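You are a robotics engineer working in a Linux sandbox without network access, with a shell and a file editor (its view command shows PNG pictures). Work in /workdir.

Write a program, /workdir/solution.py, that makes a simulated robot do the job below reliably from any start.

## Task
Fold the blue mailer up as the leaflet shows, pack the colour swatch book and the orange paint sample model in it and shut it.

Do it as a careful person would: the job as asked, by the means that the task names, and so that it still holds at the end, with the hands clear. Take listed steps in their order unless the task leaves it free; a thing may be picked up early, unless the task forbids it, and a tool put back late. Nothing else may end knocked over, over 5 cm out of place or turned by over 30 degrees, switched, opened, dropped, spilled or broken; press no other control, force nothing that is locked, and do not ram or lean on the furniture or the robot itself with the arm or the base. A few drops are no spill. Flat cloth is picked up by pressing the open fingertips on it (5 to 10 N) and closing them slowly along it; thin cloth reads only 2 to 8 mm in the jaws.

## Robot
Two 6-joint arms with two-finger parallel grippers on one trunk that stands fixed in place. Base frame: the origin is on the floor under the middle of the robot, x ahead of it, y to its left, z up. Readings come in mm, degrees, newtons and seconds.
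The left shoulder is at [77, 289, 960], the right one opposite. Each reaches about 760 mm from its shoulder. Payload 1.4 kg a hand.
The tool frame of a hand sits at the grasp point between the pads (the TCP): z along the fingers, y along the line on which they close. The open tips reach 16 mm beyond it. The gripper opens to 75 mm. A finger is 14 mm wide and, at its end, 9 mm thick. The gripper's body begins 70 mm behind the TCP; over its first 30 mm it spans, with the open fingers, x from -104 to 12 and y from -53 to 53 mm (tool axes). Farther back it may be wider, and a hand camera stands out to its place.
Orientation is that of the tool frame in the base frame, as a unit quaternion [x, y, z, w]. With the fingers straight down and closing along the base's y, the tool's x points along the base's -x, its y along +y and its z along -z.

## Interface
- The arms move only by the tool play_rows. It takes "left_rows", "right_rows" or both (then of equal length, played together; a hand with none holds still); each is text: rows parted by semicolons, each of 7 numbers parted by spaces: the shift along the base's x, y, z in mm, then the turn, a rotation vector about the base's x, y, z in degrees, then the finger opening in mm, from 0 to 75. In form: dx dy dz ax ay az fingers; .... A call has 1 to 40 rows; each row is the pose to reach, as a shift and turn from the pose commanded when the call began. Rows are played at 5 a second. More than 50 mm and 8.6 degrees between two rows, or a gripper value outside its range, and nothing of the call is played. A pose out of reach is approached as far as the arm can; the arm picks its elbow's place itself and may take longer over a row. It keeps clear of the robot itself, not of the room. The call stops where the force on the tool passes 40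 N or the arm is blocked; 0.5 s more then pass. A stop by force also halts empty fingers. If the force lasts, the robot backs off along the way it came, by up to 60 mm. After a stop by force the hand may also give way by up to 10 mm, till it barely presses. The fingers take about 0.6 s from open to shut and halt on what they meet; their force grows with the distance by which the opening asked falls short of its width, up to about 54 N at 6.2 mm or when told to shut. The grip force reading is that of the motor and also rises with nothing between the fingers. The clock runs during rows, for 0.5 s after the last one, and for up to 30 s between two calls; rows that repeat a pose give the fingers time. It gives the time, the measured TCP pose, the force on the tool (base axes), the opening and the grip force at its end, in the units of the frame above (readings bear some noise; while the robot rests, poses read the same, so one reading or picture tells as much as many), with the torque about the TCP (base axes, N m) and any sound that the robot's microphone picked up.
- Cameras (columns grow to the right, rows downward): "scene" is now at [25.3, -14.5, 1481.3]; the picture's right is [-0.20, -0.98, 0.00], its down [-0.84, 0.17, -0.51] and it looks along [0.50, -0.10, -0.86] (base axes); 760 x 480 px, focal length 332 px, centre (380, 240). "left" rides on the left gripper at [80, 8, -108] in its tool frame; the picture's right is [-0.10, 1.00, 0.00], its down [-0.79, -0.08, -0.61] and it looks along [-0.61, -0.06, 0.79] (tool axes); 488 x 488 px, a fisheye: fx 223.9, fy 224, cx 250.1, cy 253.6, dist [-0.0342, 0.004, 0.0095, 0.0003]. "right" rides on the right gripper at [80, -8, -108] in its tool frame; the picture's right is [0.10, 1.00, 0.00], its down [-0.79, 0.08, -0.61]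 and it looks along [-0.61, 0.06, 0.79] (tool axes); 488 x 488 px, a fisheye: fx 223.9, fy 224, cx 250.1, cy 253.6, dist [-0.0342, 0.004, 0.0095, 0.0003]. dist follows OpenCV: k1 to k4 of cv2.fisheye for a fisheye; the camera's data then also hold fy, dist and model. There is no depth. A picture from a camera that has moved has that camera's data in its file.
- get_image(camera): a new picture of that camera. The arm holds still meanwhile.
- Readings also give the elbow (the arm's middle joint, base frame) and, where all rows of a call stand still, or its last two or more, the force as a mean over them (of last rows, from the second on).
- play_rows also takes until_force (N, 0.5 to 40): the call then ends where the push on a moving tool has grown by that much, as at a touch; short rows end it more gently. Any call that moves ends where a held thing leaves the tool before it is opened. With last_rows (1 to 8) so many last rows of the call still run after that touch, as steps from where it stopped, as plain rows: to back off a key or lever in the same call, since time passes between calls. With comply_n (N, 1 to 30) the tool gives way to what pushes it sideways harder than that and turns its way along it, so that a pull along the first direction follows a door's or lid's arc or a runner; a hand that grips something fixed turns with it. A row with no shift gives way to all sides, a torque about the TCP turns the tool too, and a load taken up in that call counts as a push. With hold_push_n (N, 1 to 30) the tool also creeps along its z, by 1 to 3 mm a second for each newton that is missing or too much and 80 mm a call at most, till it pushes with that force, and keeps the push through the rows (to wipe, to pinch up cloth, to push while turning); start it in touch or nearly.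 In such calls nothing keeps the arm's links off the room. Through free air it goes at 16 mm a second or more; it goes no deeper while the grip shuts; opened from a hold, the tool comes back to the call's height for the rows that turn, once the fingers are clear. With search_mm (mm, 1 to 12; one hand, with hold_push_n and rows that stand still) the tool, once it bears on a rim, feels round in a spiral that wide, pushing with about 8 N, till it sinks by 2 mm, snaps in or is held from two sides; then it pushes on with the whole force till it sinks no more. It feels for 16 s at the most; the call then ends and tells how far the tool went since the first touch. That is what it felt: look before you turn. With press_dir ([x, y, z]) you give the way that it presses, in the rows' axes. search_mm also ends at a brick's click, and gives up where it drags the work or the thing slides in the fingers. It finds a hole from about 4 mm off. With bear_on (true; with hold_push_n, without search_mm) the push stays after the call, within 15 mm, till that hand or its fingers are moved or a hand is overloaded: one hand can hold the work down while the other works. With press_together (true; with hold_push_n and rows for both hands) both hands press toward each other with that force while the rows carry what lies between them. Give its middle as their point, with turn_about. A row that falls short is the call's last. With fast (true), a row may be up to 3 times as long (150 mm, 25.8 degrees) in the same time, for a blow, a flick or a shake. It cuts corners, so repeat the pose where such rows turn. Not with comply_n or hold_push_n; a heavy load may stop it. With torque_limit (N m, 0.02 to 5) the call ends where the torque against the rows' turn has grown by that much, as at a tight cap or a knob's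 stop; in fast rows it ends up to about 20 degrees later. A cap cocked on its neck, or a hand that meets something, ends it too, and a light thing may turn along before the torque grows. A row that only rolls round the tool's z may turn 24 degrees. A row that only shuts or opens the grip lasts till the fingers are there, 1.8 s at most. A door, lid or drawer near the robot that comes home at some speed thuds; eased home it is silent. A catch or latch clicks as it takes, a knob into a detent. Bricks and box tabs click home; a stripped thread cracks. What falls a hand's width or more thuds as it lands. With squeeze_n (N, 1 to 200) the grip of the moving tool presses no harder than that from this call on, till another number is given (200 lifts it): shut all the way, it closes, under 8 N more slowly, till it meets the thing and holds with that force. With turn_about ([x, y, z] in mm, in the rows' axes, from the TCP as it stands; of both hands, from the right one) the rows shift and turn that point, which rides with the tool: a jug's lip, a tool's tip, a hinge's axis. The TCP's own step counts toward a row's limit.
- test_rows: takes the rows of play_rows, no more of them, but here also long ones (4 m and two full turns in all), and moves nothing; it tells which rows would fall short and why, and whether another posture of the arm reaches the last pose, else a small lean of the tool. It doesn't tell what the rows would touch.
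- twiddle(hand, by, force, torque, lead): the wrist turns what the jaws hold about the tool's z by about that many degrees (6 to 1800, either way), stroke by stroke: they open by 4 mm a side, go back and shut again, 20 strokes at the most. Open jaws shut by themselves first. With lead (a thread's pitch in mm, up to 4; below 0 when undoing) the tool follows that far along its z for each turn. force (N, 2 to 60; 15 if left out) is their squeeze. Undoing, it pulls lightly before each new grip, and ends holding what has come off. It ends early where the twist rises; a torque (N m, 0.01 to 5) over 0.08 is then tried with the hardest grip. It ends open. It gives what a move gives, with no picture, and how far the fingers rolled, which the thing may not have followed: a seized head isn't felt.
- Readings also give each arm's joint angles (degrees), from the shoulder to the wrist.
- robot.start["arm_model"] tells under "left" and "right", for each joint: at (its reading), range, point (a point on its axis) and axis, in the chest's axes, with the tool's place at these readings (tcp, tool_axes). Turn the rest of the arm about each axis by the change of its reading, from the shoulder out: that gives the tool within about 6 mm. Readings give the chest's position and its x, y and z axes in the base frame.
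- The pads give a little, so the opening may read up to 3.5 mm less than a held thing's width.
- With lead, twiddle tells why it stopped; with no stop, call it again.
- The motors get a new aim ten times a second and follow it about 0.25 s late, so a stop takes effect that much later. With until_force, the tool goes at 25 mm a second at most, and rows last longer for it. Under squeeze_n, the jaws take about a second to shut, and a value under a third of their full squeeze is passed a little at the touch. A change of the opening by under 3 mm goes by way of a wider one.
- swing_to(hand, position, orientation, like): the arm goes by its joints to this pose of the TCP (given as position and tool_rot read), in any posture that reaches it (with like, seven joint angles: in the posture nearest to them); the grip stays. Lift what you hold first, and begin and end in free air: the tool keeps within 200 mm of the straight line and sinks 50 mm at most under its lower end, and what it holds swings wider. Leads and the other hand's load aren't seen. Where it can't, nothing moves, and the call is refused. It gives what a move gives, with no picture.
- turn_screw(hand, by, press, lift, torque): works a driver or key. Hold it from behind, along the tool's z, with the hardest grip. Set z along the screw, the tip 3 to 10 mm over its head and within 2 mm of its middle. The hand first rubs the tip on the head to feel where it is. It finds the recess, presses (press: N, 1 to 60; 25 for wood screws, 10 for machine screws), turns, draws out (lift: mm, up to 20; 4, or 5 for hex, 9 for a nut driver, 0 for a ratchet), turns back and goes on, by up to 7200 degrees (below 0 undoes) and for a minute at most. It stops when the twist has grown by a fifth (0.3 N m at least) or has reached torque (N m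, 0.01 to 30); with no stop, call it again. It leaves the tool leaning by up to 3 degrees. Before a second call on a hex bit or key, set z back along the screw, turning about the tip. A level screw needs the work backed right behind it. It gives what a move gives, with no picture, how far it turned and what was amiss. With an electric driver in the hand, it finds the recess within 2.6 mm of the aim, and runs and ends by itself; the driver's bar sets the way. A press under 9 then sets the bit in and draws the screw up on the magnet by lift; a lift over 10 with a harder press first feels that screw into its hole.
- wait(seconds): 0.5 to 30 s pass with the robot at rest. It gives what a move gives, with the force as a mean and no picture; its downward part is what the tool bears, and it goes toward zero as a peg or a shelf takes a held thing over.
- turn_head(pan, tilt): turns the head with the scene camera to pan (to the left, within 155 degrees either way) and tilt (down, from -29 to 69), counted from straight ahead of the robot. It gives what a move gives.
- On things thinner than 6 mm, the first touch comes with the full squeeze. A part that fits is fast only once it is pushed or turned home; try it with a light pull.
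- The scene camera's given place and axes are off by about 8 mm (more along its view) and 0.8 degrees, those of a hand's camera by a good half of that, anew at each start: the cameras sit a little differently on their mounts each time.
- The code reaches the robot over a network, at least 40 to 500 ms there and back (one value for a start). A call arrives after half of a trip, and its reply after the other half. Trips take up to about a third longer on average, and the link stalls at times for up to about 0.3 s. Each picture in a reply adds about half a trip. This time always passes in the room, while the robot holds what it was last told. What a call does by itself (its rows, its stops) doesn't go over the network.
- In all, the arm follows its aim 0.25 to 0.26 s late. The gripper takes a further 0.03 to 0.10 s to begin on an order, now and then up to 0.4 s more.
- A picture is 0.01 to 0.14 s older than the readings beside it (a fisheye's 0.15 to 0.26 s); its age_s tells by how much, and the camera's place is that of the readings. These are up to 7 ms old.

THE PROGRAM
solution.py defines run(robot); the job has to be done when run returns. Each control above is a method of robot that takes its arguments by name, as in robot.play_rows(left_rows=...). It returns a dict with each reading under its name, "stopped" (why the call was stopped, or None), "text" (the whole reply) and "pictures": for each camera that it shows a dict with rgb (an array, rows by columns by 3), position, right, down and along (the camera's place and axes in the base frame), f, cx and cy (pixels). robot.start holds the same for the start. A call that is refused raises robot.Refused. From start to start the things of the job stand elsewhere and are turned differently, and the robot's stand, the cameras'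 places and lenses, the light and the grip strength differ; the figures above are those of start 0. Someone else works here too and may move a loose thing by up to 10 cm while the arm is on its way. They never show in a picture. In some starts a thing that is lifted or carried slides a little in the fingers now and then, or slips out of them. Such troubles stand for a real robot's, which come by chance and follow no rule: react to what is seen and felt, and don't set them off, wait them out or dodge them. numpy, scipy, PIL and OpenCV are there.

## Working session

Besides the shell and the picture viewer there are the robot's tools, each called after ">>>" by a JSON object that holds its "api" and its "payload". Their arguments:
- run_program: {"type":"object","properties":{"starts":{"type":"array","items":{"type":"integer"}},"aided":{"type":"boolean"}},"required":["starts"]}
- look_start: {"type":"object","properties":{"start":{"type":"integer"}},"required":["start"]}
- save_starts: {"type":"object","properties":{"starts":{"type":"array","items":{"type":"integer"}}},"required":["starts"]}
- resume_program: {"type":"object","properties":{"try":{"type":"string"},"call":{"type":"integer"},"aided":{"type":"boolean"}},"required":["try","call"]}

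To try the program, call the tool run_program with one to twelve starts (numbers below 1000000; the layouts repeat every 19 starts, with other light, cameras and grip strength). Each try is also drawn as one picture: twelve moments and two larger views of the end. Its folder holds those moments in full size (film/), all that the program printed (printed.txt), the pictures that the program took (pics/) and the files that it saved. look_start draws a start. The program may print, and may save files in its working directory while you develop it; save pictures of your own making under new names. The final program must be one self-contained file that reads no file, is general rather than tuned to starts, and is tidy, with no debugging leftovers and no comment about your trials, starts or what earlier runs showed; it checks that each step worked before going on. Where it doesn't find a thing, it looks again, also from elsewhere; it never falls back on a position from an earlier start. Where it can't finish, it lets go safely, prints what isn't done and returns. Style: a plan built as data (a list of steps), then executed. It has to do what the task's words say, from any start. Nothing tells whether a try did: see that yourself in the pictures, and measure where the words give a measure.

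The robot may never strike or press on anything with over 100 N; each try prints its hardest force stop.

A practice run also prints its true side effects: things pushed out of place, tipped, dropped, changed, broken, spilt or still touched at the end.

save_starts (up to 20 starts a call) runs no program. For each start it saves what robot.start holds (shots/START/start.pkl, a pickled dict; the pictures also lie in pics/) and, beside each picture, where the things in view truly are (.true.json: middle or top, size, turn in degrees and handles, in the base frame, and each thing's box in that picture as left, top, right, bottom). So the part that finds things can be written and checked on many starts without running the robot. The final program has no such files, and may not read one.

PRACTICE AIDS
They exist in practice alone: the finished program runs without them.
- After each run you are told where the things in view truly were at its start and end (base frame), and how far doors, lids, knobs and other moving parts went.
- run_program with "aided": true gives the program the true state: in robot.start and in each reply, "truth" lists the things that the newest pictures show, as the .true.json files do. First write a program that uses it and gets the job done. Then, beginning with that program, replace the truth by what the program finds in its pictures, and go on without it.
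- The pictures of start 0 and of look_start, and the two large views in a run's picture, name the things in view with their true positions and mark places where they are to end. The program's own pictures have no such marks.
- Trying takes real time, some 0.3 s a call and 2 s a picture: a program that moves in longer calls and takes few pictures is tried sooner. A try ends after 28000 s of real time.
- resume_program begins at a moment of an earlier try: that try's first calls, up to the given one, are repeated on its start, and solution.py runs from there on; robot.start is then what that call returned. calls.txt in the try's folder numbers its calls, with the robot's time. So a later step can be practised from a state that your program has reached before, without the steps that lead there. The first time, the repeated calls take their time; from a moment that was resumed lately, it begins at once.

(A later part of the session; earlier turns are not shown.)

```bash
cd /workdir; ls -la; wc -l *.py
```

```text
total 236
drwxr-xr-x  8 agent agent  4096 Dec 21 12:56 .
drwxr-xr-x 22 root  root   4096 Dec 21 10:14 ..
drwxr-xr-x  2 agent agent  4096 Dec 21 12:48 __pycache__
-rw-r--r--  1 agent agent  4728 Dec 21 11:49 box.py
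-rw-r--r--  1 agent agent 91137 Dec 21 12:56 cal.pkl
-rw-r--r--  1 agent agent  1181 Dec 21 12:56 cal.py
-rw-r--r--  1 agent agent  1375 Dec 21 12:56 cal2.py
-rw-r--r--  1 agent agent  1650 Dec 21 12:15 dry.py
-rw-r--r--  1 agent agent   475 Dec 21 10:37 dump.py
-rw-r--r--  1 agent agent  3104 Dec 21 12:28 exp_A2.py
-rw-r--r--  1 agent agent  2049 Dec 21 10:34 fing.py
-rw-r--r--  1 agent agent  2596 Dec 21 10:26 flat.py
-rw-r--r--  1 agent agent   564 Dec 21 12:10 frc.py
-rw-r--r--  1 agent agent   317 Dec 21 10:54 lay.py
-rwxr-xr-x  1 agent agent   214 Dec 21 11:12 lg
-rw-r--r--  1 agent agent  6880 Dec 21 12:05 lib.py
-rw-r--r--  1 agent agent  1126 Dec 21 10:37 mont.py
drwxr-xr-x  2 agent agent  4096 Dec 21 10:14 pics
drwxr-xr-x 35 agent agent  4096 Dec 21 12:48 runs
drwxr-xr-x 21 agent agent  4096 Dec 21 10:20 shots
-rw-r--r--  1 agent agent  2292 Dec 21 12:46 solution.py
drwxr-xr-x  3 agent agent  4096 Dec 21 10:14 start0
-rw-r--r--  1 agent agent   551 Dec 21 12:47 t1.py
-rw-r--r--  1 agent agent   811 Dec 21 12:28 top.py
drwxr-xr-x  2 agent agent  4096 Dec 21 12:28 v
-rw-r--r--  1 agent agent  6634 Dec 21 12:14 vis.py
-rw-r--r--  1 agent agent  6197 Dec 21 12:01 xp.py
-rw-r--r--  1 agent agent  4097 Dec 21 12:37 xq.py
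-rw-r--r--  1 agent agent  8978 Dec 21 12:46 xr.py
   74 box.py
   16 cal.py
   19 cal2.py
   36 dry.py
    7 dump.py
   40 exp_A2.py
   32 fing.py
   41 flat.py
    6 frc.py
    6 lay.py
  127 lib.py
   15 mont.py
   32 solution.py
   12 t1.py
   12 top.py
   89 vis.py
   98 xp.py
   65 xq.py
  123 xr.py
  850 total
```

```bash
cd /workdir; cat lib.py; cat box.py
```

```text
"""development helpers"""
import numpy as np, cv2, pickle, json
from scipy.spatial.transform import Rotation as Rot
np.set_printoptions(precision=1,suppress=True,linewidth=200)
A=np.array
DOWN=A([[-1.,0,0],[0,1,0],[0,0,-1]])
def rot(axis,deg):
    axis=A(axis,float); return Rot.from_rotvec(axis/np.linalg.norm(axis)*np.radians(deg)).as_matrix()
def Rz(d): return rot([0,0,1],d)
def Rx(d): return rot([1,0,0],d)
def Ry(d): return rot([0,1,0],d)
def rv(R): return np.degrees(Rot.from_matrix(R).as_rotvec())
def unit(v): v=A(v,float); return v/np.linalg.norm(v)
SIDE={'left':1,'right':-1}
LIM=A([[-148,173],[-88,118],[2,175],[-88,88],[2,178],[-118,118]],float)
WR=A([-44,0,-166.3])
def fk(h,q,links=False):
    s=SIDE[h]; az=-s*q[0]; B=Rz(az); o=A([60,300.*s,960])
    d=lambda a:B@A([np.sin(np.radians(a)),0,np.cos(np.radians(a))])
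    sh=o+B@A([20,0,0]); el=sh+264*d(q[1]); w4=el+252.24*d(q[1]+q[2]-13.77); p=q[1]+q[2]+q[3]; W=w4+74*d(p)
    R=B@Ry(p-180)@Rx(s*(q[4]-90))@Rz(s*q[5])@DOWN
    t=W-R@WR
    return (t,R,[sh,el,w4,W]) if links else (t,R)
def ik(h,t,R):
    s=SIDE[h]; W=A(t)+R@WR; v=W-A([60,300.*s,960]); az=np.degrees(np.arctan2(v[1],v[0]))
    M=Rz(-az)@R@DOWN
    a,b,c=Rot.from_matrix(M).as_euler('YXZ',degrees=True)
    p=a+180
    r=np.hypot(v[0],v[1])-20-74*np.sin(np.radians(p)); z=v[2]-74*np.cos(np.radians(p))
    D=np.hypot(r,z); cs=(D*D-264**2-252.24**2)/(2*264*252.24)
    if abs(cs)>1: return None
    e=np.arccos(cs); q2=np.degrees(np.arctan2(r,z)-np.arctan2(252.24*np.sin(e),264+252.24*np.cos(e))); q3=np.degrees(e)+13.77
    return A([-s*az,q2,q3,p-q2-q3,s*b+90,s*c])
def margin(h,t,R):
    q=ik(h,t,R)
    if q is None: return -99
    return min(np.min(np.minimum(q-LIM[:,0],LIM[:,1]-q)),q[2]-30)
def project(p,P):
    P=np.atleast_2d(P)-p['position']; x=P@p['right'];y=P@p['down'];z=P@p['along']
    if p.get('model')=='fisheye':
        r=np.hypot(x,y)+1e-9; th=np.arctan2(r,z); k=p['dist']; t2=th*th
        d=th*(1+t2*(k[0]+t2*(k[1]+t2*(k[2]+t2*k[3]))))/r
        return np.c_[p['cx']+p['f']*d*x,p['cy']+p['fy']*d*y]
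    return np.c_[p['cx']+p['f']*x/z,p['cy']+p['f']*y/z]
def rays(p,uv):
    uv=np.atleast_2d(uv).astype(float); x=(uv[:,0]-p['cx'])/p['f']; y=(uv[:,1]-p['cy'])/p.get('fy',p['f'])
    if p.get('model')=='fisheye':
        d=np.hypot(x,y)+1e-9; th=d.copy(); k=p['dist']
        for _ in range(8):
            t2=th*th; th=d/(1+t2*(k[0]+t2*(k[1]+t2*(k[2]+t2*k[3]))))
        v=np.c_[np.sin(th)*x/d,np.sin(th)*y/d,np.cos(th)]
    else: v=np.c_[x,y,np.ones_like(x)]; v/=np.linalg.norm(v,axis=1)[:,None]
    return v@A([p['right'],p['down'],p['along']])
def onplane(p,uv,z):
    d=rays(p,uv); return p['position']+d*((z-p['position'][2])/d[:,2])[:,None]
def loadpic(path):
    p=json.load(open(path.replace('.png','.json')))
    for k in ['position','right','down','along','dist']:
        if k in p: p[k]=A(p[k],float)
    p['rgb']=cv2.imread(path)[:,:,::-1].copy(); return p
def jq(r,h): q=r[h+'_joint angles']; return A([q[0],q[1],q[3],q[4],q[5],q[6]])
class Bot:
    def __init__(s,robot,state=None):
        s.robot=robot; s.r=robot.start; s.truth={}; s.log=[]
        s.cmd={h:[A(s.r[h+'_position'],float),Rot.from_quat(s.r[h+'_tool_rot']).as_matrix(),float(np.clip(s.r[h+'_opening'],0,75))] for h in SIDE} if h_in(s.r) else None
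        s.n=0; s.note(s.r)
    def note(s,r):
        for t in r.get('truth') or []: s.truth[t['name'].replace('blue mailer ','')]=t
        if h_in(r): s.r=r
    def call(s,name,**k):
        r=getattr(s.robot,name)(**k); s.n+=1; s.note(r); s.log.append((name,k,{a:b for a,b in r.items()},{h:[np.copy(x) for x in c] for h,c in s.cmd.items()})); return r
    def save(s): pickle.dump(s.log,open('log.pkl','wb'))
    def pos(s,h): return A(s.r[h+'_position'],float)
    def R(s,h): return Rot.from_quat(s.r[h+'_tool_rot']).as_matrix()
    def F(s,h): return A(s.r.get(h+'_mean force',s.r[h+'_force']),float)
    def swing(s,h,p,R):
        q=ik(h,p,R); k={}
        if q is not None: k['like']=[float(x) for x in np.insert(q,2,0)]
        r=s.call('swing_to',hand=h,position=[float(x) for x in p],orientation=[float(x) for x in Rot.from_matrix(R).as_quat()],**k); s.cmd[h][:2]=[A(p,float),R]; return r
    def expand(s,h,pts,mm,deg):
        out=[]; p0,R0,g0=s.cmd[h]
        for w in pts:
            p,R,g=(list(w)+[None,None])[:3]
            p=p0 if p is None else A(p,float); R=R0 if R is None else R; g=g0 if g is None else g
            v=rv(R@R0.T); n=max(1,int(np.ceil(max(np.linalg.norm(p-p0)/mm,np.linalg.norm(v)/deg)-1e-6)))
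            for i in range(1,n+1):
                f=i/n; out.append((p0+(p-p0)*f,Rot.from_rotvec(np.radians(v*f)).as_matrix()@R0,g0+(g-g0)*f))
            p0,R0,g0=p,R,g
        return out
    def move(s,mm=40,deg=8,**k):
        rows={h:s.expand(h,k.pop(h),mm,deg) for h in SIDE if h in k}
        n=max(len(v) for v in rows.values())
        for v in rows.values(): v+= [v[-1]]*(n-len(v))
        i=0
        while i<n:
            kk={}
            for h,v in rows.items():
                p0,R0,_=s.cmd[h]
                kk[h+'_rows']=';'.join(' '.join('%.2f'%x for x in [*(p-p0),*rv(R@R0.T),g]) for p,R,g in v[i:i+40])
                s.cmd[h]=list(v[i:i+40][-1])
            r=s.call('play_rows',**kk,**k); j=i; i+=40
            if r['stopped'] or any('out of reach' in a for a in r):
                for h in rows: s.cmd[h][:2]=[s.pos(h),s.R(h)]
                key=[a for a in r if a.startswith('stopped in row')]
                if key and 'left the tool' in str(r[key[0]]):
                    i=min(n-1,j+int(key[0].split()[3])-1); print('   (left the tool, row %d)'%i)
                    return s.move(mm=45,deg=8.5,**{h:v[i:] for h,v in rows.items()},**k)
                if r['stopped']: print('   stopped:',r['stopped'])
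                break
        ex={a:b for a,b in r.items() if not any(a.startswith(x) for x in ['left_','right_','chest','head','t','pictures','stopped','left joints','right joints','stops so far'])}
        if ex: print('   extra',str(list(ex.values()))[:150])
        return r
    def pic(s,c): return s.call('get_image',camera=c)['pictures'][c]
    def show(s,h,tag=''):
        print('%3d t%.0f'%(s.n,s.r['t']),tag,h,'pos',s.pos(h),'err',s.pos(h)-s.cmd[h][0],rv(s.R(h)@s.cmd[h][1].T),'F',s.F(h),'op',s.r[h+'_opening'])
    def frame(s):
        m=s.truth['blue mailer']; return A([*m['centre'][:2],740.]),Rz(m['yaw'])
    def angles(s):
        ab=lambda n:''.join(w[0] for w in n.split()).upper()
        return ' '.join('%s=%.0f'%(ab(n),t['now']) for n,t in sorted(s.truth.items()) if 'now' in t and abs(t['now'])>.6)
def h_in(r): return 'left_position' in r
def jac(h,q,off=(0,0,0)):
    p0,R0=fk(h,q); p0=p0+R0@A(off,float); J=np.zeros((6,6))
    for i in range(6):
        d=np.zeros(6); d[i]=.01; p,R=fk(h,q+d); p=p+R@A(off,float)
        J[:3,i]=(p-p0)/1000/np.radians(.01); J[3:,i]=rv(R@R0.T)/.01
    return J
"""articulated mailer + hand model"""
from lib import *
def _sym(h): h=A(h,float); return np.r_[h,h[::-1]*[-1,1]]
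PAN={'base':(None,None,None,_sym([(88.3,-51.5),(88.3,51.5)])),
 'F':('base',(0,-51.5),(0,-1),_sym([(0.1,-102),(7,-105),(10,-112.3),(85,-112.3),(85,-51.5)])),
 'B':('base',(0,51.5),(0,1),_sym([(85,51.5),(85,112.4)])),
 'lid':('B',(0,112.4),(0,1),_sym([(77,112.4),(77,212)])),
 'flap':('lid',(0,212),(0,1),_sym([(72,212),(72,252),(67,264),(55,269)]))}
for n,s in (('r',1),('l',-1)):
    m=lambda P,t=1:A(P,float)*[s,t]
    ear=[(85,54),(127,54),(131,58),(131,96),(105,109),(85,112)]
    PAN[n+'fe']=('F',(85*s,0),(s,0),m(ear,-1)); PAN[n+'be']=('B',(85*s,0),(s,0),m(ear))
    PAN[n+'o']=('base',(88.3*s,0),(s,0),m([(88.3,-52),(149.4,-52),(149.4,52),(88.3,52)]))
    PAN[n+'t']=(n+'o',(149.4*s,0),(s,0),m([(149.4,-49),(156.3,-48.5),(156.3,48.5),(149.4,49)]))
    PAN[n+'i']=(n+'t',(156.3*s,0),(s,0),m([(156.3,-48.5),(213.5,-45.5),(213.5,-11),(216.5,-9),(216.5,9),(213.5,11),(213.5,45.5),(156.3,48.5)]))
    PAN[n+'w']=('lid',(77*s,0),(s,0),m([(77,113.5),(85,114.5),(97,120),(113,135),(128,160),(128,189),(77,208)]))
TRUE={'F':'front wall','B':'back wall','lid':'lid','flap':'tuck flap'}
for n,w in (('r','right '),('l','left ')): TRUE.update({n+'fe':w+'front ear',n+'be':w+'back ear',n+'o':w+'outer wall',n+'t':w+'wall top',n+'i':w+'inner wall',n+'w':w+'lid wing'})
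def H(R=np.eye(3),t=(0,0,0)): T=np.eye(4); T[:3,:3]=R; T[:3,3]=t; return T
def about(p,R): p=A([*p,0.][:3]); return H(R,p-R@p)
def ap(T,P): return A(P)@T[:3,:3].T+T[:3,3]
def frames(ang,ground='base'):
    T={'base':np.eye(4)}
    for n,(par,p,u,_) in PAN.items():
        if par: T[n]=T[par]@about(p,rot([u[1],-u[0],0],ang.get(n,0)))
    if ground!='base': G=np.linalg.inv(T[ground]); T={n:G@t for n,t in T.items()}
    return T
def tool(z,y):
    z=unit(z); y=unit(A(y,float)-z*(z@A(y,float))); return np.c_[np.cross(y,z),y,z]
def grid(x,y,z,st=6):
    ax=[np.linspace(a,b,int(abs(b-a)/st)+2) for a,b in (x,y,z)]; G=np.stack(np.meshgrid(*ax,indexing='ij'),-1); m=np.ones(G.shape[:3],bool); m[1:-1,1:-1,1:-1]=0; return G[m]
def handpts(g,h='left'):
    """points about the fingertip middle (tip at z=0)"""
    o={}
    for nm,s in (('+',1),('-',-1)):
        P=[]
        for z in np.arange(16,-71,-4.):
            th=np.interp(-z,[-16,11,42,70],[2.5,7.3,20,16]); x0=np.interp(-z,[-16,40,70],[-6.6,-45,-60])
            P.append(grid((x0,6.9),(s*g/2,s*(g/2+th)),(z,z),4))
        o['f'+nm]=np.concatenate(P)
    o['body']=grid((-104,12),(-53,53),(-70,-100),8)
    a=np.radians(np.arange(0,360,15)); o['wrist']=np.concatenate([np.c_[-44+38*np.cos(a),38*np.sin(a),0*a+z] for z in range(-100,-210,-10)])
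    s=SIDE[h]; o['cam']=np.r_[grid((68,104),(8*s-16,8*s+16),(-100,-136),8),grid((0,80),(-8,8),(-115,-130),8)]
    return {k:v-[0,0,16] for k,v in o.items()}
def pdist(P,poly):
    a=poly;b=np.roll(poly,-1,0); d=b-a; w=P[:,None,:2]-a; t=np.clip((w*d).sum(-1)/(d*d).sum(-1),0,1); e=np.linalg.norm(w-t[...,None]*d,axis=-1).min(1)
    y=P[:,1:2]; ins=(((a[:,1]>y)!=(b[:,1]>y))&(P[:,:1]<a[:,0]+(y-a[:,1])*d[:,0]/(d[:,1]+1e-12))).sum(1)%2==1
    return np.hypot(np.where(ins,0,e),P[:,2])-1.25
def clear(tip,R,g,T,h='left',lim=8,skip=()):
    out=[]
    for k,P in handpts(g,h).items():
        P=P@R.T+tip
        if P[:,2].min()+1.25<lim: out.append('%s/table %.0f'%(k,P[:,2].min()+1.25))
        for n,t in T.items():
            if n in skip and k[0]=='f': continue
            d=pdist((P-t[:3,3])@t[:3,:3],PAN[n][3]).min()
            if d<lim: out.append('%s/%s %.0f'%(k,n,d))
    return ', '.join(out)
def pinch(T,pt,d,flip=0):
    """tip place and tool axes for a pinch at flat point pt, fingers pointing along flat direction d; flip 0: tool y = inner face normal"""
    return ap(T,[*pt,0]),T[:3,:3]@tool([*d,0],[0,0,-1 if flip else 1])
def draw(items,fn='/workdir/v/d.png',views=((-60,25),(0,0),(-90,0),(-90,90)),sc=.9):
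    rows=[]
    for T,hands in items:
        row=[]
        for az,el in views:
            im=np.full((330,400,3),255,np.uint8); V=A([[-np.sin(np.radians(az)),np.cos(np.radians(az)),0],[0,0,0],[np.cos(np.radians(az))*np.cos(np.radians(el)),np.sin(np.radians(az))*np.cos(np.radians(el)),np.sin(np.radians(el))]]); V[1]=np.cross(V[2],V[0])
            pr=lambda P:((P-[0,0,90])@V[:2].T*[sc,-sc]+[200,165]).astype(np.int32)
            for (tip,R,g),col in zip(hands,[(0,0,200),(0,150,0)]):
                for k,P in handpts(g).items(): cv2.polylines(im,[cv2.convexHull(pr(P@R.T+tip))],True,col,1)
            for n,t in T.items(): cv2.polylines(im,[pr(ap(t,np.c_[PAN[n][3],0*PAN[n][3][:,0]]))],True,(200,80,0),1,cv2.LINE_AA)
            row.append(im)
        rows.append(np.hstack(row))
    cv2.imwrite(fn,np.vstack(rows))
```

```bash
cd /workdir; cat xp.py; cat xq.py; cat exp_A2.py
```

```text
"""experiment helpers on top of lib: poses in the blank's frame, corrected by joint offsets"""
from fing import *
def tool(z,y):
    z=unit(z); y=unit(A(y,float)-z*(z@A(y,float))); return np.c_[np.cross(y,z),y,z]
KP=A([80,80,80,10,10,10.])
class X(Bot):
    def __init__(s,robot):
        super().__init__(robot); s.dq={h:np.zeros(6) for h in SIDE}; s.dz={h:0 for h in SIDE}; s.mnt={}
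    def upd(s): s.c,s.B=s.frame()
    def calib(s,h):
        p=s.pic(h); s.upd(); x,n,rms,d=fit(p,s.c,s.B); q=moved(p,x)
        if h not in s.mnt:
            m=mount(p,h,s.r[h+'_opening']); s.mnt[h]=moved(NOM[h],m[0]); print('mount',h,m[0]*[1,1,1,57,57,57],m[1],'%.2f'%m[2])
        m=s.mnt[h]; ax=lambda p:np.c_[p['right'],p['down'],p['along']]
        Rt=ax(q)@ax(m).T; tt=q['position']-Rt@m['position']
        t,R=s.pos(h),s.R(h); s.dq[h]=ik(h,tt,Rt)-ik(h,t,R)
        print('calib',h,n,'%.2f'%rms,tt-t,s.dq[h])
    def W(s,h,tip,R,g=None,F=(0,0,0),off=(0,0,16)):
        """blank-frame tip pose (+ force to exert) -> commanded pose"""
        R=s.B@R; p=s.c+s.B@A(tip,float)-R@A(off,float)+[0,0,s.dz[h]]; q=ik(h,p,R)
        if q is None or margin(h,p,R)<-2: s.bad(h,tip,q)
        if q is None: return p,R,g
        return (*fk(h,q-s.dq[h]+np.degrees(jac(h,q,off)[:3].T@(s.B@A(F,float))/KP)),g)
    def touch(s,h,tip,R,g,F=2,off=(0,0,16)):
        tip=A(tip,float)
        s.go(h,[(tip+[0,0,12],R,g,(0,0,0),off)],mm=20)
        s.go(h,[(tip+[0,0,-2],R,g,(0,0,-F),off),(tip+[0,0,-2],R,g,(0,0,-F),off)],mm=6)
        z=s.tip(h,off)[2]-tip[2]; s.dz[h]+=z; print('%3d'%s.n,'touch',h,'%.1f'%z,s.tip(h,off),'F',s.B.T@s.F(h),'q',jq(s.r,h))
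    def tip(s,h,off=(0,0,16)):
        if ik(h,s.pos(h),s.R(h)) is None: return np.zeros(3)
        p,R=fk(h,ik(h,s.pos(h),s.R(h))+s.dq[h]); return s.B.T@(p+R@A(off,float)-s.c-[0,0,s.dz[h]])
    def go(s,h,pts,tag=None,**k):
        r=s.move(**{h:[s.W(h,*w) for w in pts]},**k)
        if tag is not None: print('%3d'%s.n,tag,h,'tip',s.tip(h),'want',A(pts[-1][0],float),'F',s.B.T@s.F(h),'op',s.r[h+'_opening'],'|',s.angles())
        return r
    def look(s,*cams,tag=''):
        for c in cams: s.pic(c)
        m=s.truth['blue mailer']; print('%3d'%s.n,tag,'box',m['centre'],m['yaw'],m['tilt'],'|',s.angles())
    def bad(s,*a):
        if getattr(s.robot,'dry',False) is not True: s.save(); raise SystemExit('reach %s'%(a,))
    def radial(s,h,tip,tilt,roll=0):
        v=s.c+s.B@A(tip,float)-[60,300*SIDE[h],0]
        return s.B.T@Rz(np.degrees(np.arctan2(v[1],v[0])))@Ry(-tilt)@Rz(roll)@DOWN
import os,sys,contextlib,traceback
L,R='left','right'; Z=(0,0,0)
side=lambda t:tool([0,np.sin(np.radians(t)),-np.cos(np.radians(t))],[0,1,0])
def cs(a): return np.cos(np.radians(a))
def sn(a): return np.sin(np.radians(a))
def main(robot,fs):
    n=int(os.environ.get('ST') or os.getcwd().split('start')[-1].split('_')[0]); b=X(robot); b.upd(); b.k=n//19
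    f=fs[n] if isinstance(fs,dict) else fs[n//19%len(fs)]
    if getattr(robot,'dry',False) is True: return f(b)
    with open('log.txt','w') as o, contextlib.redirect_stdout(o):
        try: f(b)
        except BaseException: traceback.print_exc(file=o)
        finally: b.save()
def _ang(s,n): return s.truth[n]['now']
X.ang=_ang
def _st(s,tag,h=L,off=(0,0,16)):
    m=s.truth['blue mailer']; f=lambda v:' '.join('%.0f'%x for x in v)
    print(s.n,tag,'tip',f(s.tip(h,off)),'F',f(s.B.T@s.F(h)),'op %.0f'%s.r[h+'_opening'],'box',f(s.B.T@(A(m['centre'])-s.c)),'t%d'%m['tilt'],'|',s.angles())
X.st=_st
class Cr:
    """one-handed work on a crease: s outward from the crease, z up, lean inward"""
    def __init__(s,b,name,pt,out,Lp,flip=None,h=L):
        s.b,s.name,s.pt,s.u,s.Lp,s.h=b,name,A([*pt,0.]),A([*out,0.]),Lp,h
        s.Q=np.c_[np.cross(-s.u,[0,0,1]),-s.u,[0,0,1]]
        if flip is None: flip=max((0,1),key=lambda f:margin(h,b.c+b.B@s.pt+[0,0,16],b.B@s.Q@side(0)@Rz(180*f)+0)+(-.01*abs(ik(h,b.c+b.B@s.pt+[0,0,16],b.B@s.Q@side(0)@Rz(180*f))[5])))
        s.f=flip; s.sg=-1 if flip else 1
    def R(s,lean): return s.Q@side(-lean)@Rz(180*s.f)
    def P(s,d,z,lean,g,F=0,fin=0): return (s.pt+s.u*d+[0,0,z],s.R(lean),g,(0,0,-F),(0,s.sg*fin*g/2,16))
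    def G(s,a,g,d=30,F=0): return s.P(d*cs(a),1.5+d*sn(a),a-90,g,F)
    def a(s): return sum(s.b.ang(n) for n in s.name) if isinstance(s.name,list) else s.b.ang(s.name)
    def lift(s,F=20,to=45):
        b=s.b; I=lambda d,t,g,F:s.P(-d,2.5,t,g,F,1); Lp=s.Lp; g=min(75,Lp+14)
        for k in range(3):
            b.upd(); b.go(s.h,[s.P(Lp/2-2,20,-2,g)]*2)
            b.go(s.h,[I(9.5,-2,g,2),I(9.5,-2,g,F),I(9.5,-2,g,F)],mm=10)
            b.go(s.h,[I(7.5,-2,Lp+9,F),I(5.5,-2,Lp+5,F),I(5.5,-2,Lp+5,F)]+[I(5.5,-2+5.4*i,Lp+5-2*i,F) for i in range(1,6)]+[I(5.5,to,Lp-5,F)],deg=8.5); b.st('lift')
            b.go(s.h,[I(5.5,to,Lp-5,8),I(6,to-15,g,4),I(6,to-25,g,0),s.P(Lp/2,30,0,75)],deg=5); b.st('released')
            if s.a()>5: return
    def pinch(s,a0=45,d=None):
        b=s.b; b.upd(); a=s.a(); d=d or s.Lp-28; m=max(a,a0)
        E=lambda r,g,w=0:s.P(r*cs(a)-w*sn(a),max(1.5+r*sn(a)+w*cs(a),8),m-90,g)
        b.go(s.h,[s.P(s.Lp/2,75,0,50),E(s.Lp+12,40,6),E(d,34,6)]); b.go(s.h,[E(d,20,4),E(d+2,8,3),E(d+3,0,3),E(d+3,0,3)]); b.st('pinch'); s.at=m; s.d=d+3
    def turn(s,a,F=2):
        n=int(abs(a-s.at)/6)+1; s.b.go(s.h,[s.G(k,0,s.d,F) for k in np.linspace(s.at,a,n+1)[1:]]+[s.G(a,0,s.d,F)]); s.at=a; s.b.st('turn%d'%a)
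    def rest(s,guess):
        b=s.b; n=int(abs(guess-s.at)/6)+1
        b.go(s.h,[s.G(k,0,s.d) for k in np.linspace(s.at,guess,n+1)[1:]]+[s.G(guess,40,s.d)]*4); s.at=guess; b.st('REST')
    def regrip(s):
        b=s.b; b.upd(); s.at=max(45,min(135,s.a())); b.go(s.h,[s.G(s.at,40,s.d),s.G(s.at,0,s.d)]+[s.G(s.at,0,s.d)]*2)
    def flat(s,to=178,F=15,hold=0):
        b=s.b; a=s.at; d=s.d; O=lambda a,lean,g,F:s.P(d*cs(a)+2*sn(a),1.5+d*sn(a)-2*cs(a),lean,g,F,-1)
        b.go(s.h,[O(a,a-90,0,3),O(a,a-95,12,6),O(a,a-105,24,8),O(a+3,a-115,32,8),O(a+6,0,38,8),O(a+10,-5,40,8)]); b.st('on top')
        b.go(s.h,[O(k,-5,40,10) for k in np.linspace(a+15,to,5)]+[O(to,-5,40,F)]*2); b.st('flat')
        if hold: b.call('wait',seconds=hold)
        b.go(s.h,[O(k,-5,50,0) for k in np.linspace(to,100,8)]+[s.P(0,70,0,75)]); b.st('REST')
"""experiments, second generation: poses in the box frame (card mid-plane z=0), truth aided"""
from xp import *
from box import *
import glob,vis
class Y(X):
    def upd(s):
        m=s.truth['blue mailer']; s.c=A([*m['centre'][:2],741.25]); s.B=Rz(m['yaw'])
    def calib(s,h):
        p=s.pic(h); s.upd()
        if s.dry: return
        ang=s.a(); f=vis.fit([p],H(s.B,s.c),ang,[.1,.1,.1+s.loose*20,.1+s.loose*5,.1+s.loose*5,.1],{n:1 if n in ang else 5 for n in PAN},[10,10,10,4,4,4],reaches=(30,20,14,10,6,4,3,2)); q=f['cams'][0]
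        if h not in s.mnt: s.mnt[h]=moved(NOM[h],mount(p,h,s.r[h+'_opening'])[0])
        m=s.mnt[h]; ax=lambda p:np.c_[p['right'],p['down'],p['along']]; Rt=ax(q)@ax(m).T; tt=q['position']-Rt@m['position']
        t,R=s.pos(h),s.R(h); old=fk(h,ik(h,t,R)+s.dq[h])[0]; s.dq[h]=ik(h,tt,Rt)-ik(h,t,R); s.dz[h]=0
        print('calib',h,f['n'],'%.2f'%f['share'][0],'new-old',tt-old,s.dq[h])
    loose=0
    def qm(s,h): return ik(h,s.pos(h),s.R(h))
    def follow(s,h,poses,keep=.85,most=9,track=True,tag=None):
        for w in poses:
            if track: s.upd()
            d=(ik(h,*s.cmd[h][:2])-s.qm(h))*keep; d*=min(1,most/max(abs(d).max(),1e-6)); p,R,g=s.W(h,*w); q=ik(h,p,R)
            if q is not None: p,R=fk(h,q+d)
            s.move(mm=12,deg=5,**{h:[(p,R,g)]})
        if tag: s.upd() if track else 0; s.st(tag,h,poses[-1][4] if len(poses[-1])>4 else (0,0,16))
    def mark(s,name):
        s.marks=getattr(s,'marks',{}); s.marks[name]={k:pickle.loads(pickle.dumps(getattr(s,k))) for k in ['n','cmd','dq','dz','mnt','c','B','truth']}
        pickle.dump(s.marks,open('marks.pkl','wb')) if not s.dry else 0; print('MARK',name,s.n)
    def restore(s,run,name):
        d=pickle.load(open(glob.glob('/workdir/runs/'+run+'*/marks.pkl')[0],'rb'))[name]; s.__dict__.update(d)
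        if s.dry:
            for h in SIDE: s.robot.set(h,*s.cmd[h])
            s.r=dict(s.robot.r)
        else: s.note(s.robot.start)
    def a(s): return {k:s.truth[v]['now'] for k,v in TRUE.items() if v in s.truth}
    def st(s,tag,h=L,off=(0,0,16)):
        m=s.truth['blue mailer']; f=lambda v:' '.join('%.0f'%x for x in v); y=(m['yaw']-rv(s.B)[2]+180)%360-180
        print(s.n,tag,h[0],'tip',f(s.tip(h,off)),'F',f(s.B.T@s.F(h)),'op %.0f'%s.r[h+'_opening'],'box',f(s.B.T@(A(m['centre'])-s.c)),'y%d t%d'%(y,m['tilt']),'|',' '.join('%s=%.0f'%(k,v) for k,v in s.a().items() if abs(v)>2),s.r.get('sound',''))
    def wait(s,t): s.call('wait',seconds=t)
    def carry(s,h,pose,c,yaw,lift=0):
        c0,y0=s.c,rv(s.B)[2]; d=(yaw-y0+180)%360-180; n=int(max(abs(d)/5,np.linalg.norm(A(c)-c0[:2])/15))+1; W=[]
        for f in np.r_[0,np.linspace(0,1,n+1)[1:],1]:
            s.c=c0+f*(A([*c,c0[2]])-c0); s.B=Rz(y0+f*d); W.append(s.W(h,pose[0]+[0,0,lift],*pose[1:3]))
        s.move(**{h:W+[s.W(h,*pose)]})
        if s.dry: s.truth['blue mailer']=dict(s.truth['blue mailer'],centre=s.c,yaw=yaw)
    def wtool(s,h,p,tilt=0,roll=0,g=None):
        v=A(p)-[60,300*SIDE[h],0]; s.move(**{h:[(A(p,float),Rz(np.degrees(np.arctan2(v[1],v[0])))@Ry(-tilt)@Rz(roll)@DOWN,g)]})
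    def up(s,h,d=60,g=None):
        p,R,_=s.cmd[h]; s.move(**{h:[(p-R[:,2]*d,R,g)]})
    def chk(s,h,pts,ang,ground='base',skip=(),tag=''):
        if s.dry:
            o={clear(w[0],w[1],w[2],frames(ang,ground),h,3,skip) for w in pts}-{''}
            if o: print(tag,'CLEAR',sorted(o,key=len)[-1],file=sys.stderr)
def steps(a,b,d=6): return np.linspace(a,b,int(abs(b-a)/d)+2)[1:]
def lean(az,tilt,yaz):
    """fingers down, hand leaning by tilt toward azimuth az; closing direction at azimuth yaz when upright"""
    return rot([-sn(az),cs(az),0],tilt)@Rz(yaz-90)@DOWN
def main2(robot,fs):
    n=int(os.environ.get("ST") or __import__("re").findall(r"start(\d+)",os.getcwd())[-1]); b=Y(robot); b.dry=getattr(robot,'dry',False) is True
    if 'blue mailer' in b.truth: b.upd()
    f=fs[n] if isinstance(fs,dict) else fs
    if b.dry: return f(b)
    with open('log.txt','w') as o, contextlib.redirect_stdout(o):
        try: f(b)
        except BaseException: traceback.print_exc(file=o)
        finally: b.save()
import sys; sys.path.insert(0,'/workdir')
from xq import *
def FP(f,g=0,F=0,x=0,psi=0,fl=0,s=20,dz=0,back=0):
    t,R=pinch(frames({'F':f})['F'],(x,-51.5-s),(-sn(psi),cs(psi)),fl); return (t+[0,0,dz]-R[:,2]*back,R,g,(0,0,-F))
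RH=lambda f,**k:FP(f,x=50,psi=30,fl=1,s=25,**k)
def ear(b,h,name,to,ang,hold=10):
    sx=-1 if name[0]=='l' else 1; sy=-1 if name[1]=='f' else 1; Rt=Rx(-10*sy)@lean(90-90*sx,42,-90*sx)
    def P(e,up=0):
        T=frames({**ang,name:e})[name]; return (ap(T,[sx*125,sy*(51.5+28),-5])+[0,0,up],Rt,0)
    b.go(h,[P(-25,70)]); b.calib(h); b.go(h,[P(-25,30),P(-15)]); b.st('at ear',h)
    for lo,hi in ((-10,30),(30,75),(75,to)): b.follow(h,[P(e) for e in steps(lo,hi,12)],tag='ear%d'%hi)
    b.wait(hold); b.follow(h,[P(to-30),P(to-60)],keep=.5); b.go(h,[P(e) for e in steps(to-60,40,15)]+[P(40,90)]); b.st('ear rest',h)
def A2(b):
    b.wtool(R,(300,-250,950)); b.wtool(R,(400,-50,900),20); b.calib(R); b.wtool(R,(250,-350,950))
    c=Cr(b,'front wall',(-55,-51.5),(0,-1),61,flip=0)
    b.go(L,[c.P(30,60,0,75)]); b.calib(L); p=c.P(-9,1.25,-2,75,0,1); b.touch(L,p[0],p[1],75,off=p[4]); b.dz[L]-=1.25
    c.lift(to=38); c.pinch(d=20); b.dz[L]+=1.25; c.turn(90,0); P=lambda *a,**k:FP(*a,x=-55,s=23+15,**k)
    b.carry(L,P(90),(450,170),-25,3); b.go(L,[P(k,F=1) for k in steps(90,140)]); b.wait(10); b.st('over'); b.go(L,[P(k) for k in steps(140,75)])
    b.carry(L,P(75),(420,50),-92,3); b.go(L,[P(75,g=40)]*3); b.up(L,90); b.wtool(L,(300,350,950)); b.look('scene'); b.st('rest'); b.upd(); f=75 if b.dry else b.a()['F']
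    b.go(R,[RH(f,g=40,back=130,dz=30),RH(f,g=40,back=60)]); b.calib(R); b.go(R,[RH(f,g=30),RH(f,g=0),RH(f,g=0),RH(f,g=0)]); b.st('Rpinch',R)
    b.go(R,[RH(k,F=2) for k in steps(f,90)]+[RH(90,F=14)]*2); b.st('R90',R); b.upd(); b.mark('held')
    ear(b,L,'lfe',135,{'F':90}); b.look('scene'); b.upd(); b.mark('ear')
    S=lambda x,z,t,g=0:(A([x,0,z]),lean(180,t,180),g)
    b.go(L,[S(-225,70,35),S(-235,30,48)]); b.calib(L); b.go(R,[RH(90,dz=50)]); b.st('lifted',R)
    b.go(L,[S(-235,10,48),S(-196,10,48),S(-196,45,48)]); b.st('under')
    b.go(R,[RH(90,F=3),RH(90,F=14)]); b.st('down',R); b.look('scene')
    Q=lambda a,t:S(-88.3-105*cs(a)-4*sn(a),105*sn(a)-4*cs(a),t)
    for lo,hi in ((25,60),(60,90)): b.follow(L,[Q(a,np.interp(a,[30,90],[48,20])) for a in steps(lo,hi,10)],tag='side%d'%hi)
    b.look('scene'); b.mark('up'); roll(b)
def roll(b):
    def O(a,r=42,t=0,g=None):
        x=-85+r*sn(a)-2*cs(a); z=61+r*cs(a)+2*sn(a); g=max(0,x+91) if g is None else g
        return (A([x,0,z]),lean(180,t,180),g,Z,(0,-g/2,16))
    for lo,hi in ((0,45),(45,90),(90,125),(125,155),(155,175)):
        b.follow(L,[O(a,t=np.interp(a,[0,90],[20,0]),g=0 if a<40 else None) for a in steps(lo,hi,13)],tag='roll%d'%hi)
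        if hi in (90,175): b.look('scene',L)
    b.go(L,[(A([-85,0,19]),lean(180,0,180),g) for g in (8,0,0,0)]); b.st('squeeze'); b.mark('sq')
    b.go(L,[(A([-85,0,z]),lean(180,0,180),40) for z in (19,19,19,100)]); b.st('let go')
    b.go(R,[RH(90)]+[RH(90,g=40)]*4); b.st('R open',R); b.look('scene',L); b.mark('one')
def run(robot): main2(robot,A2)
```

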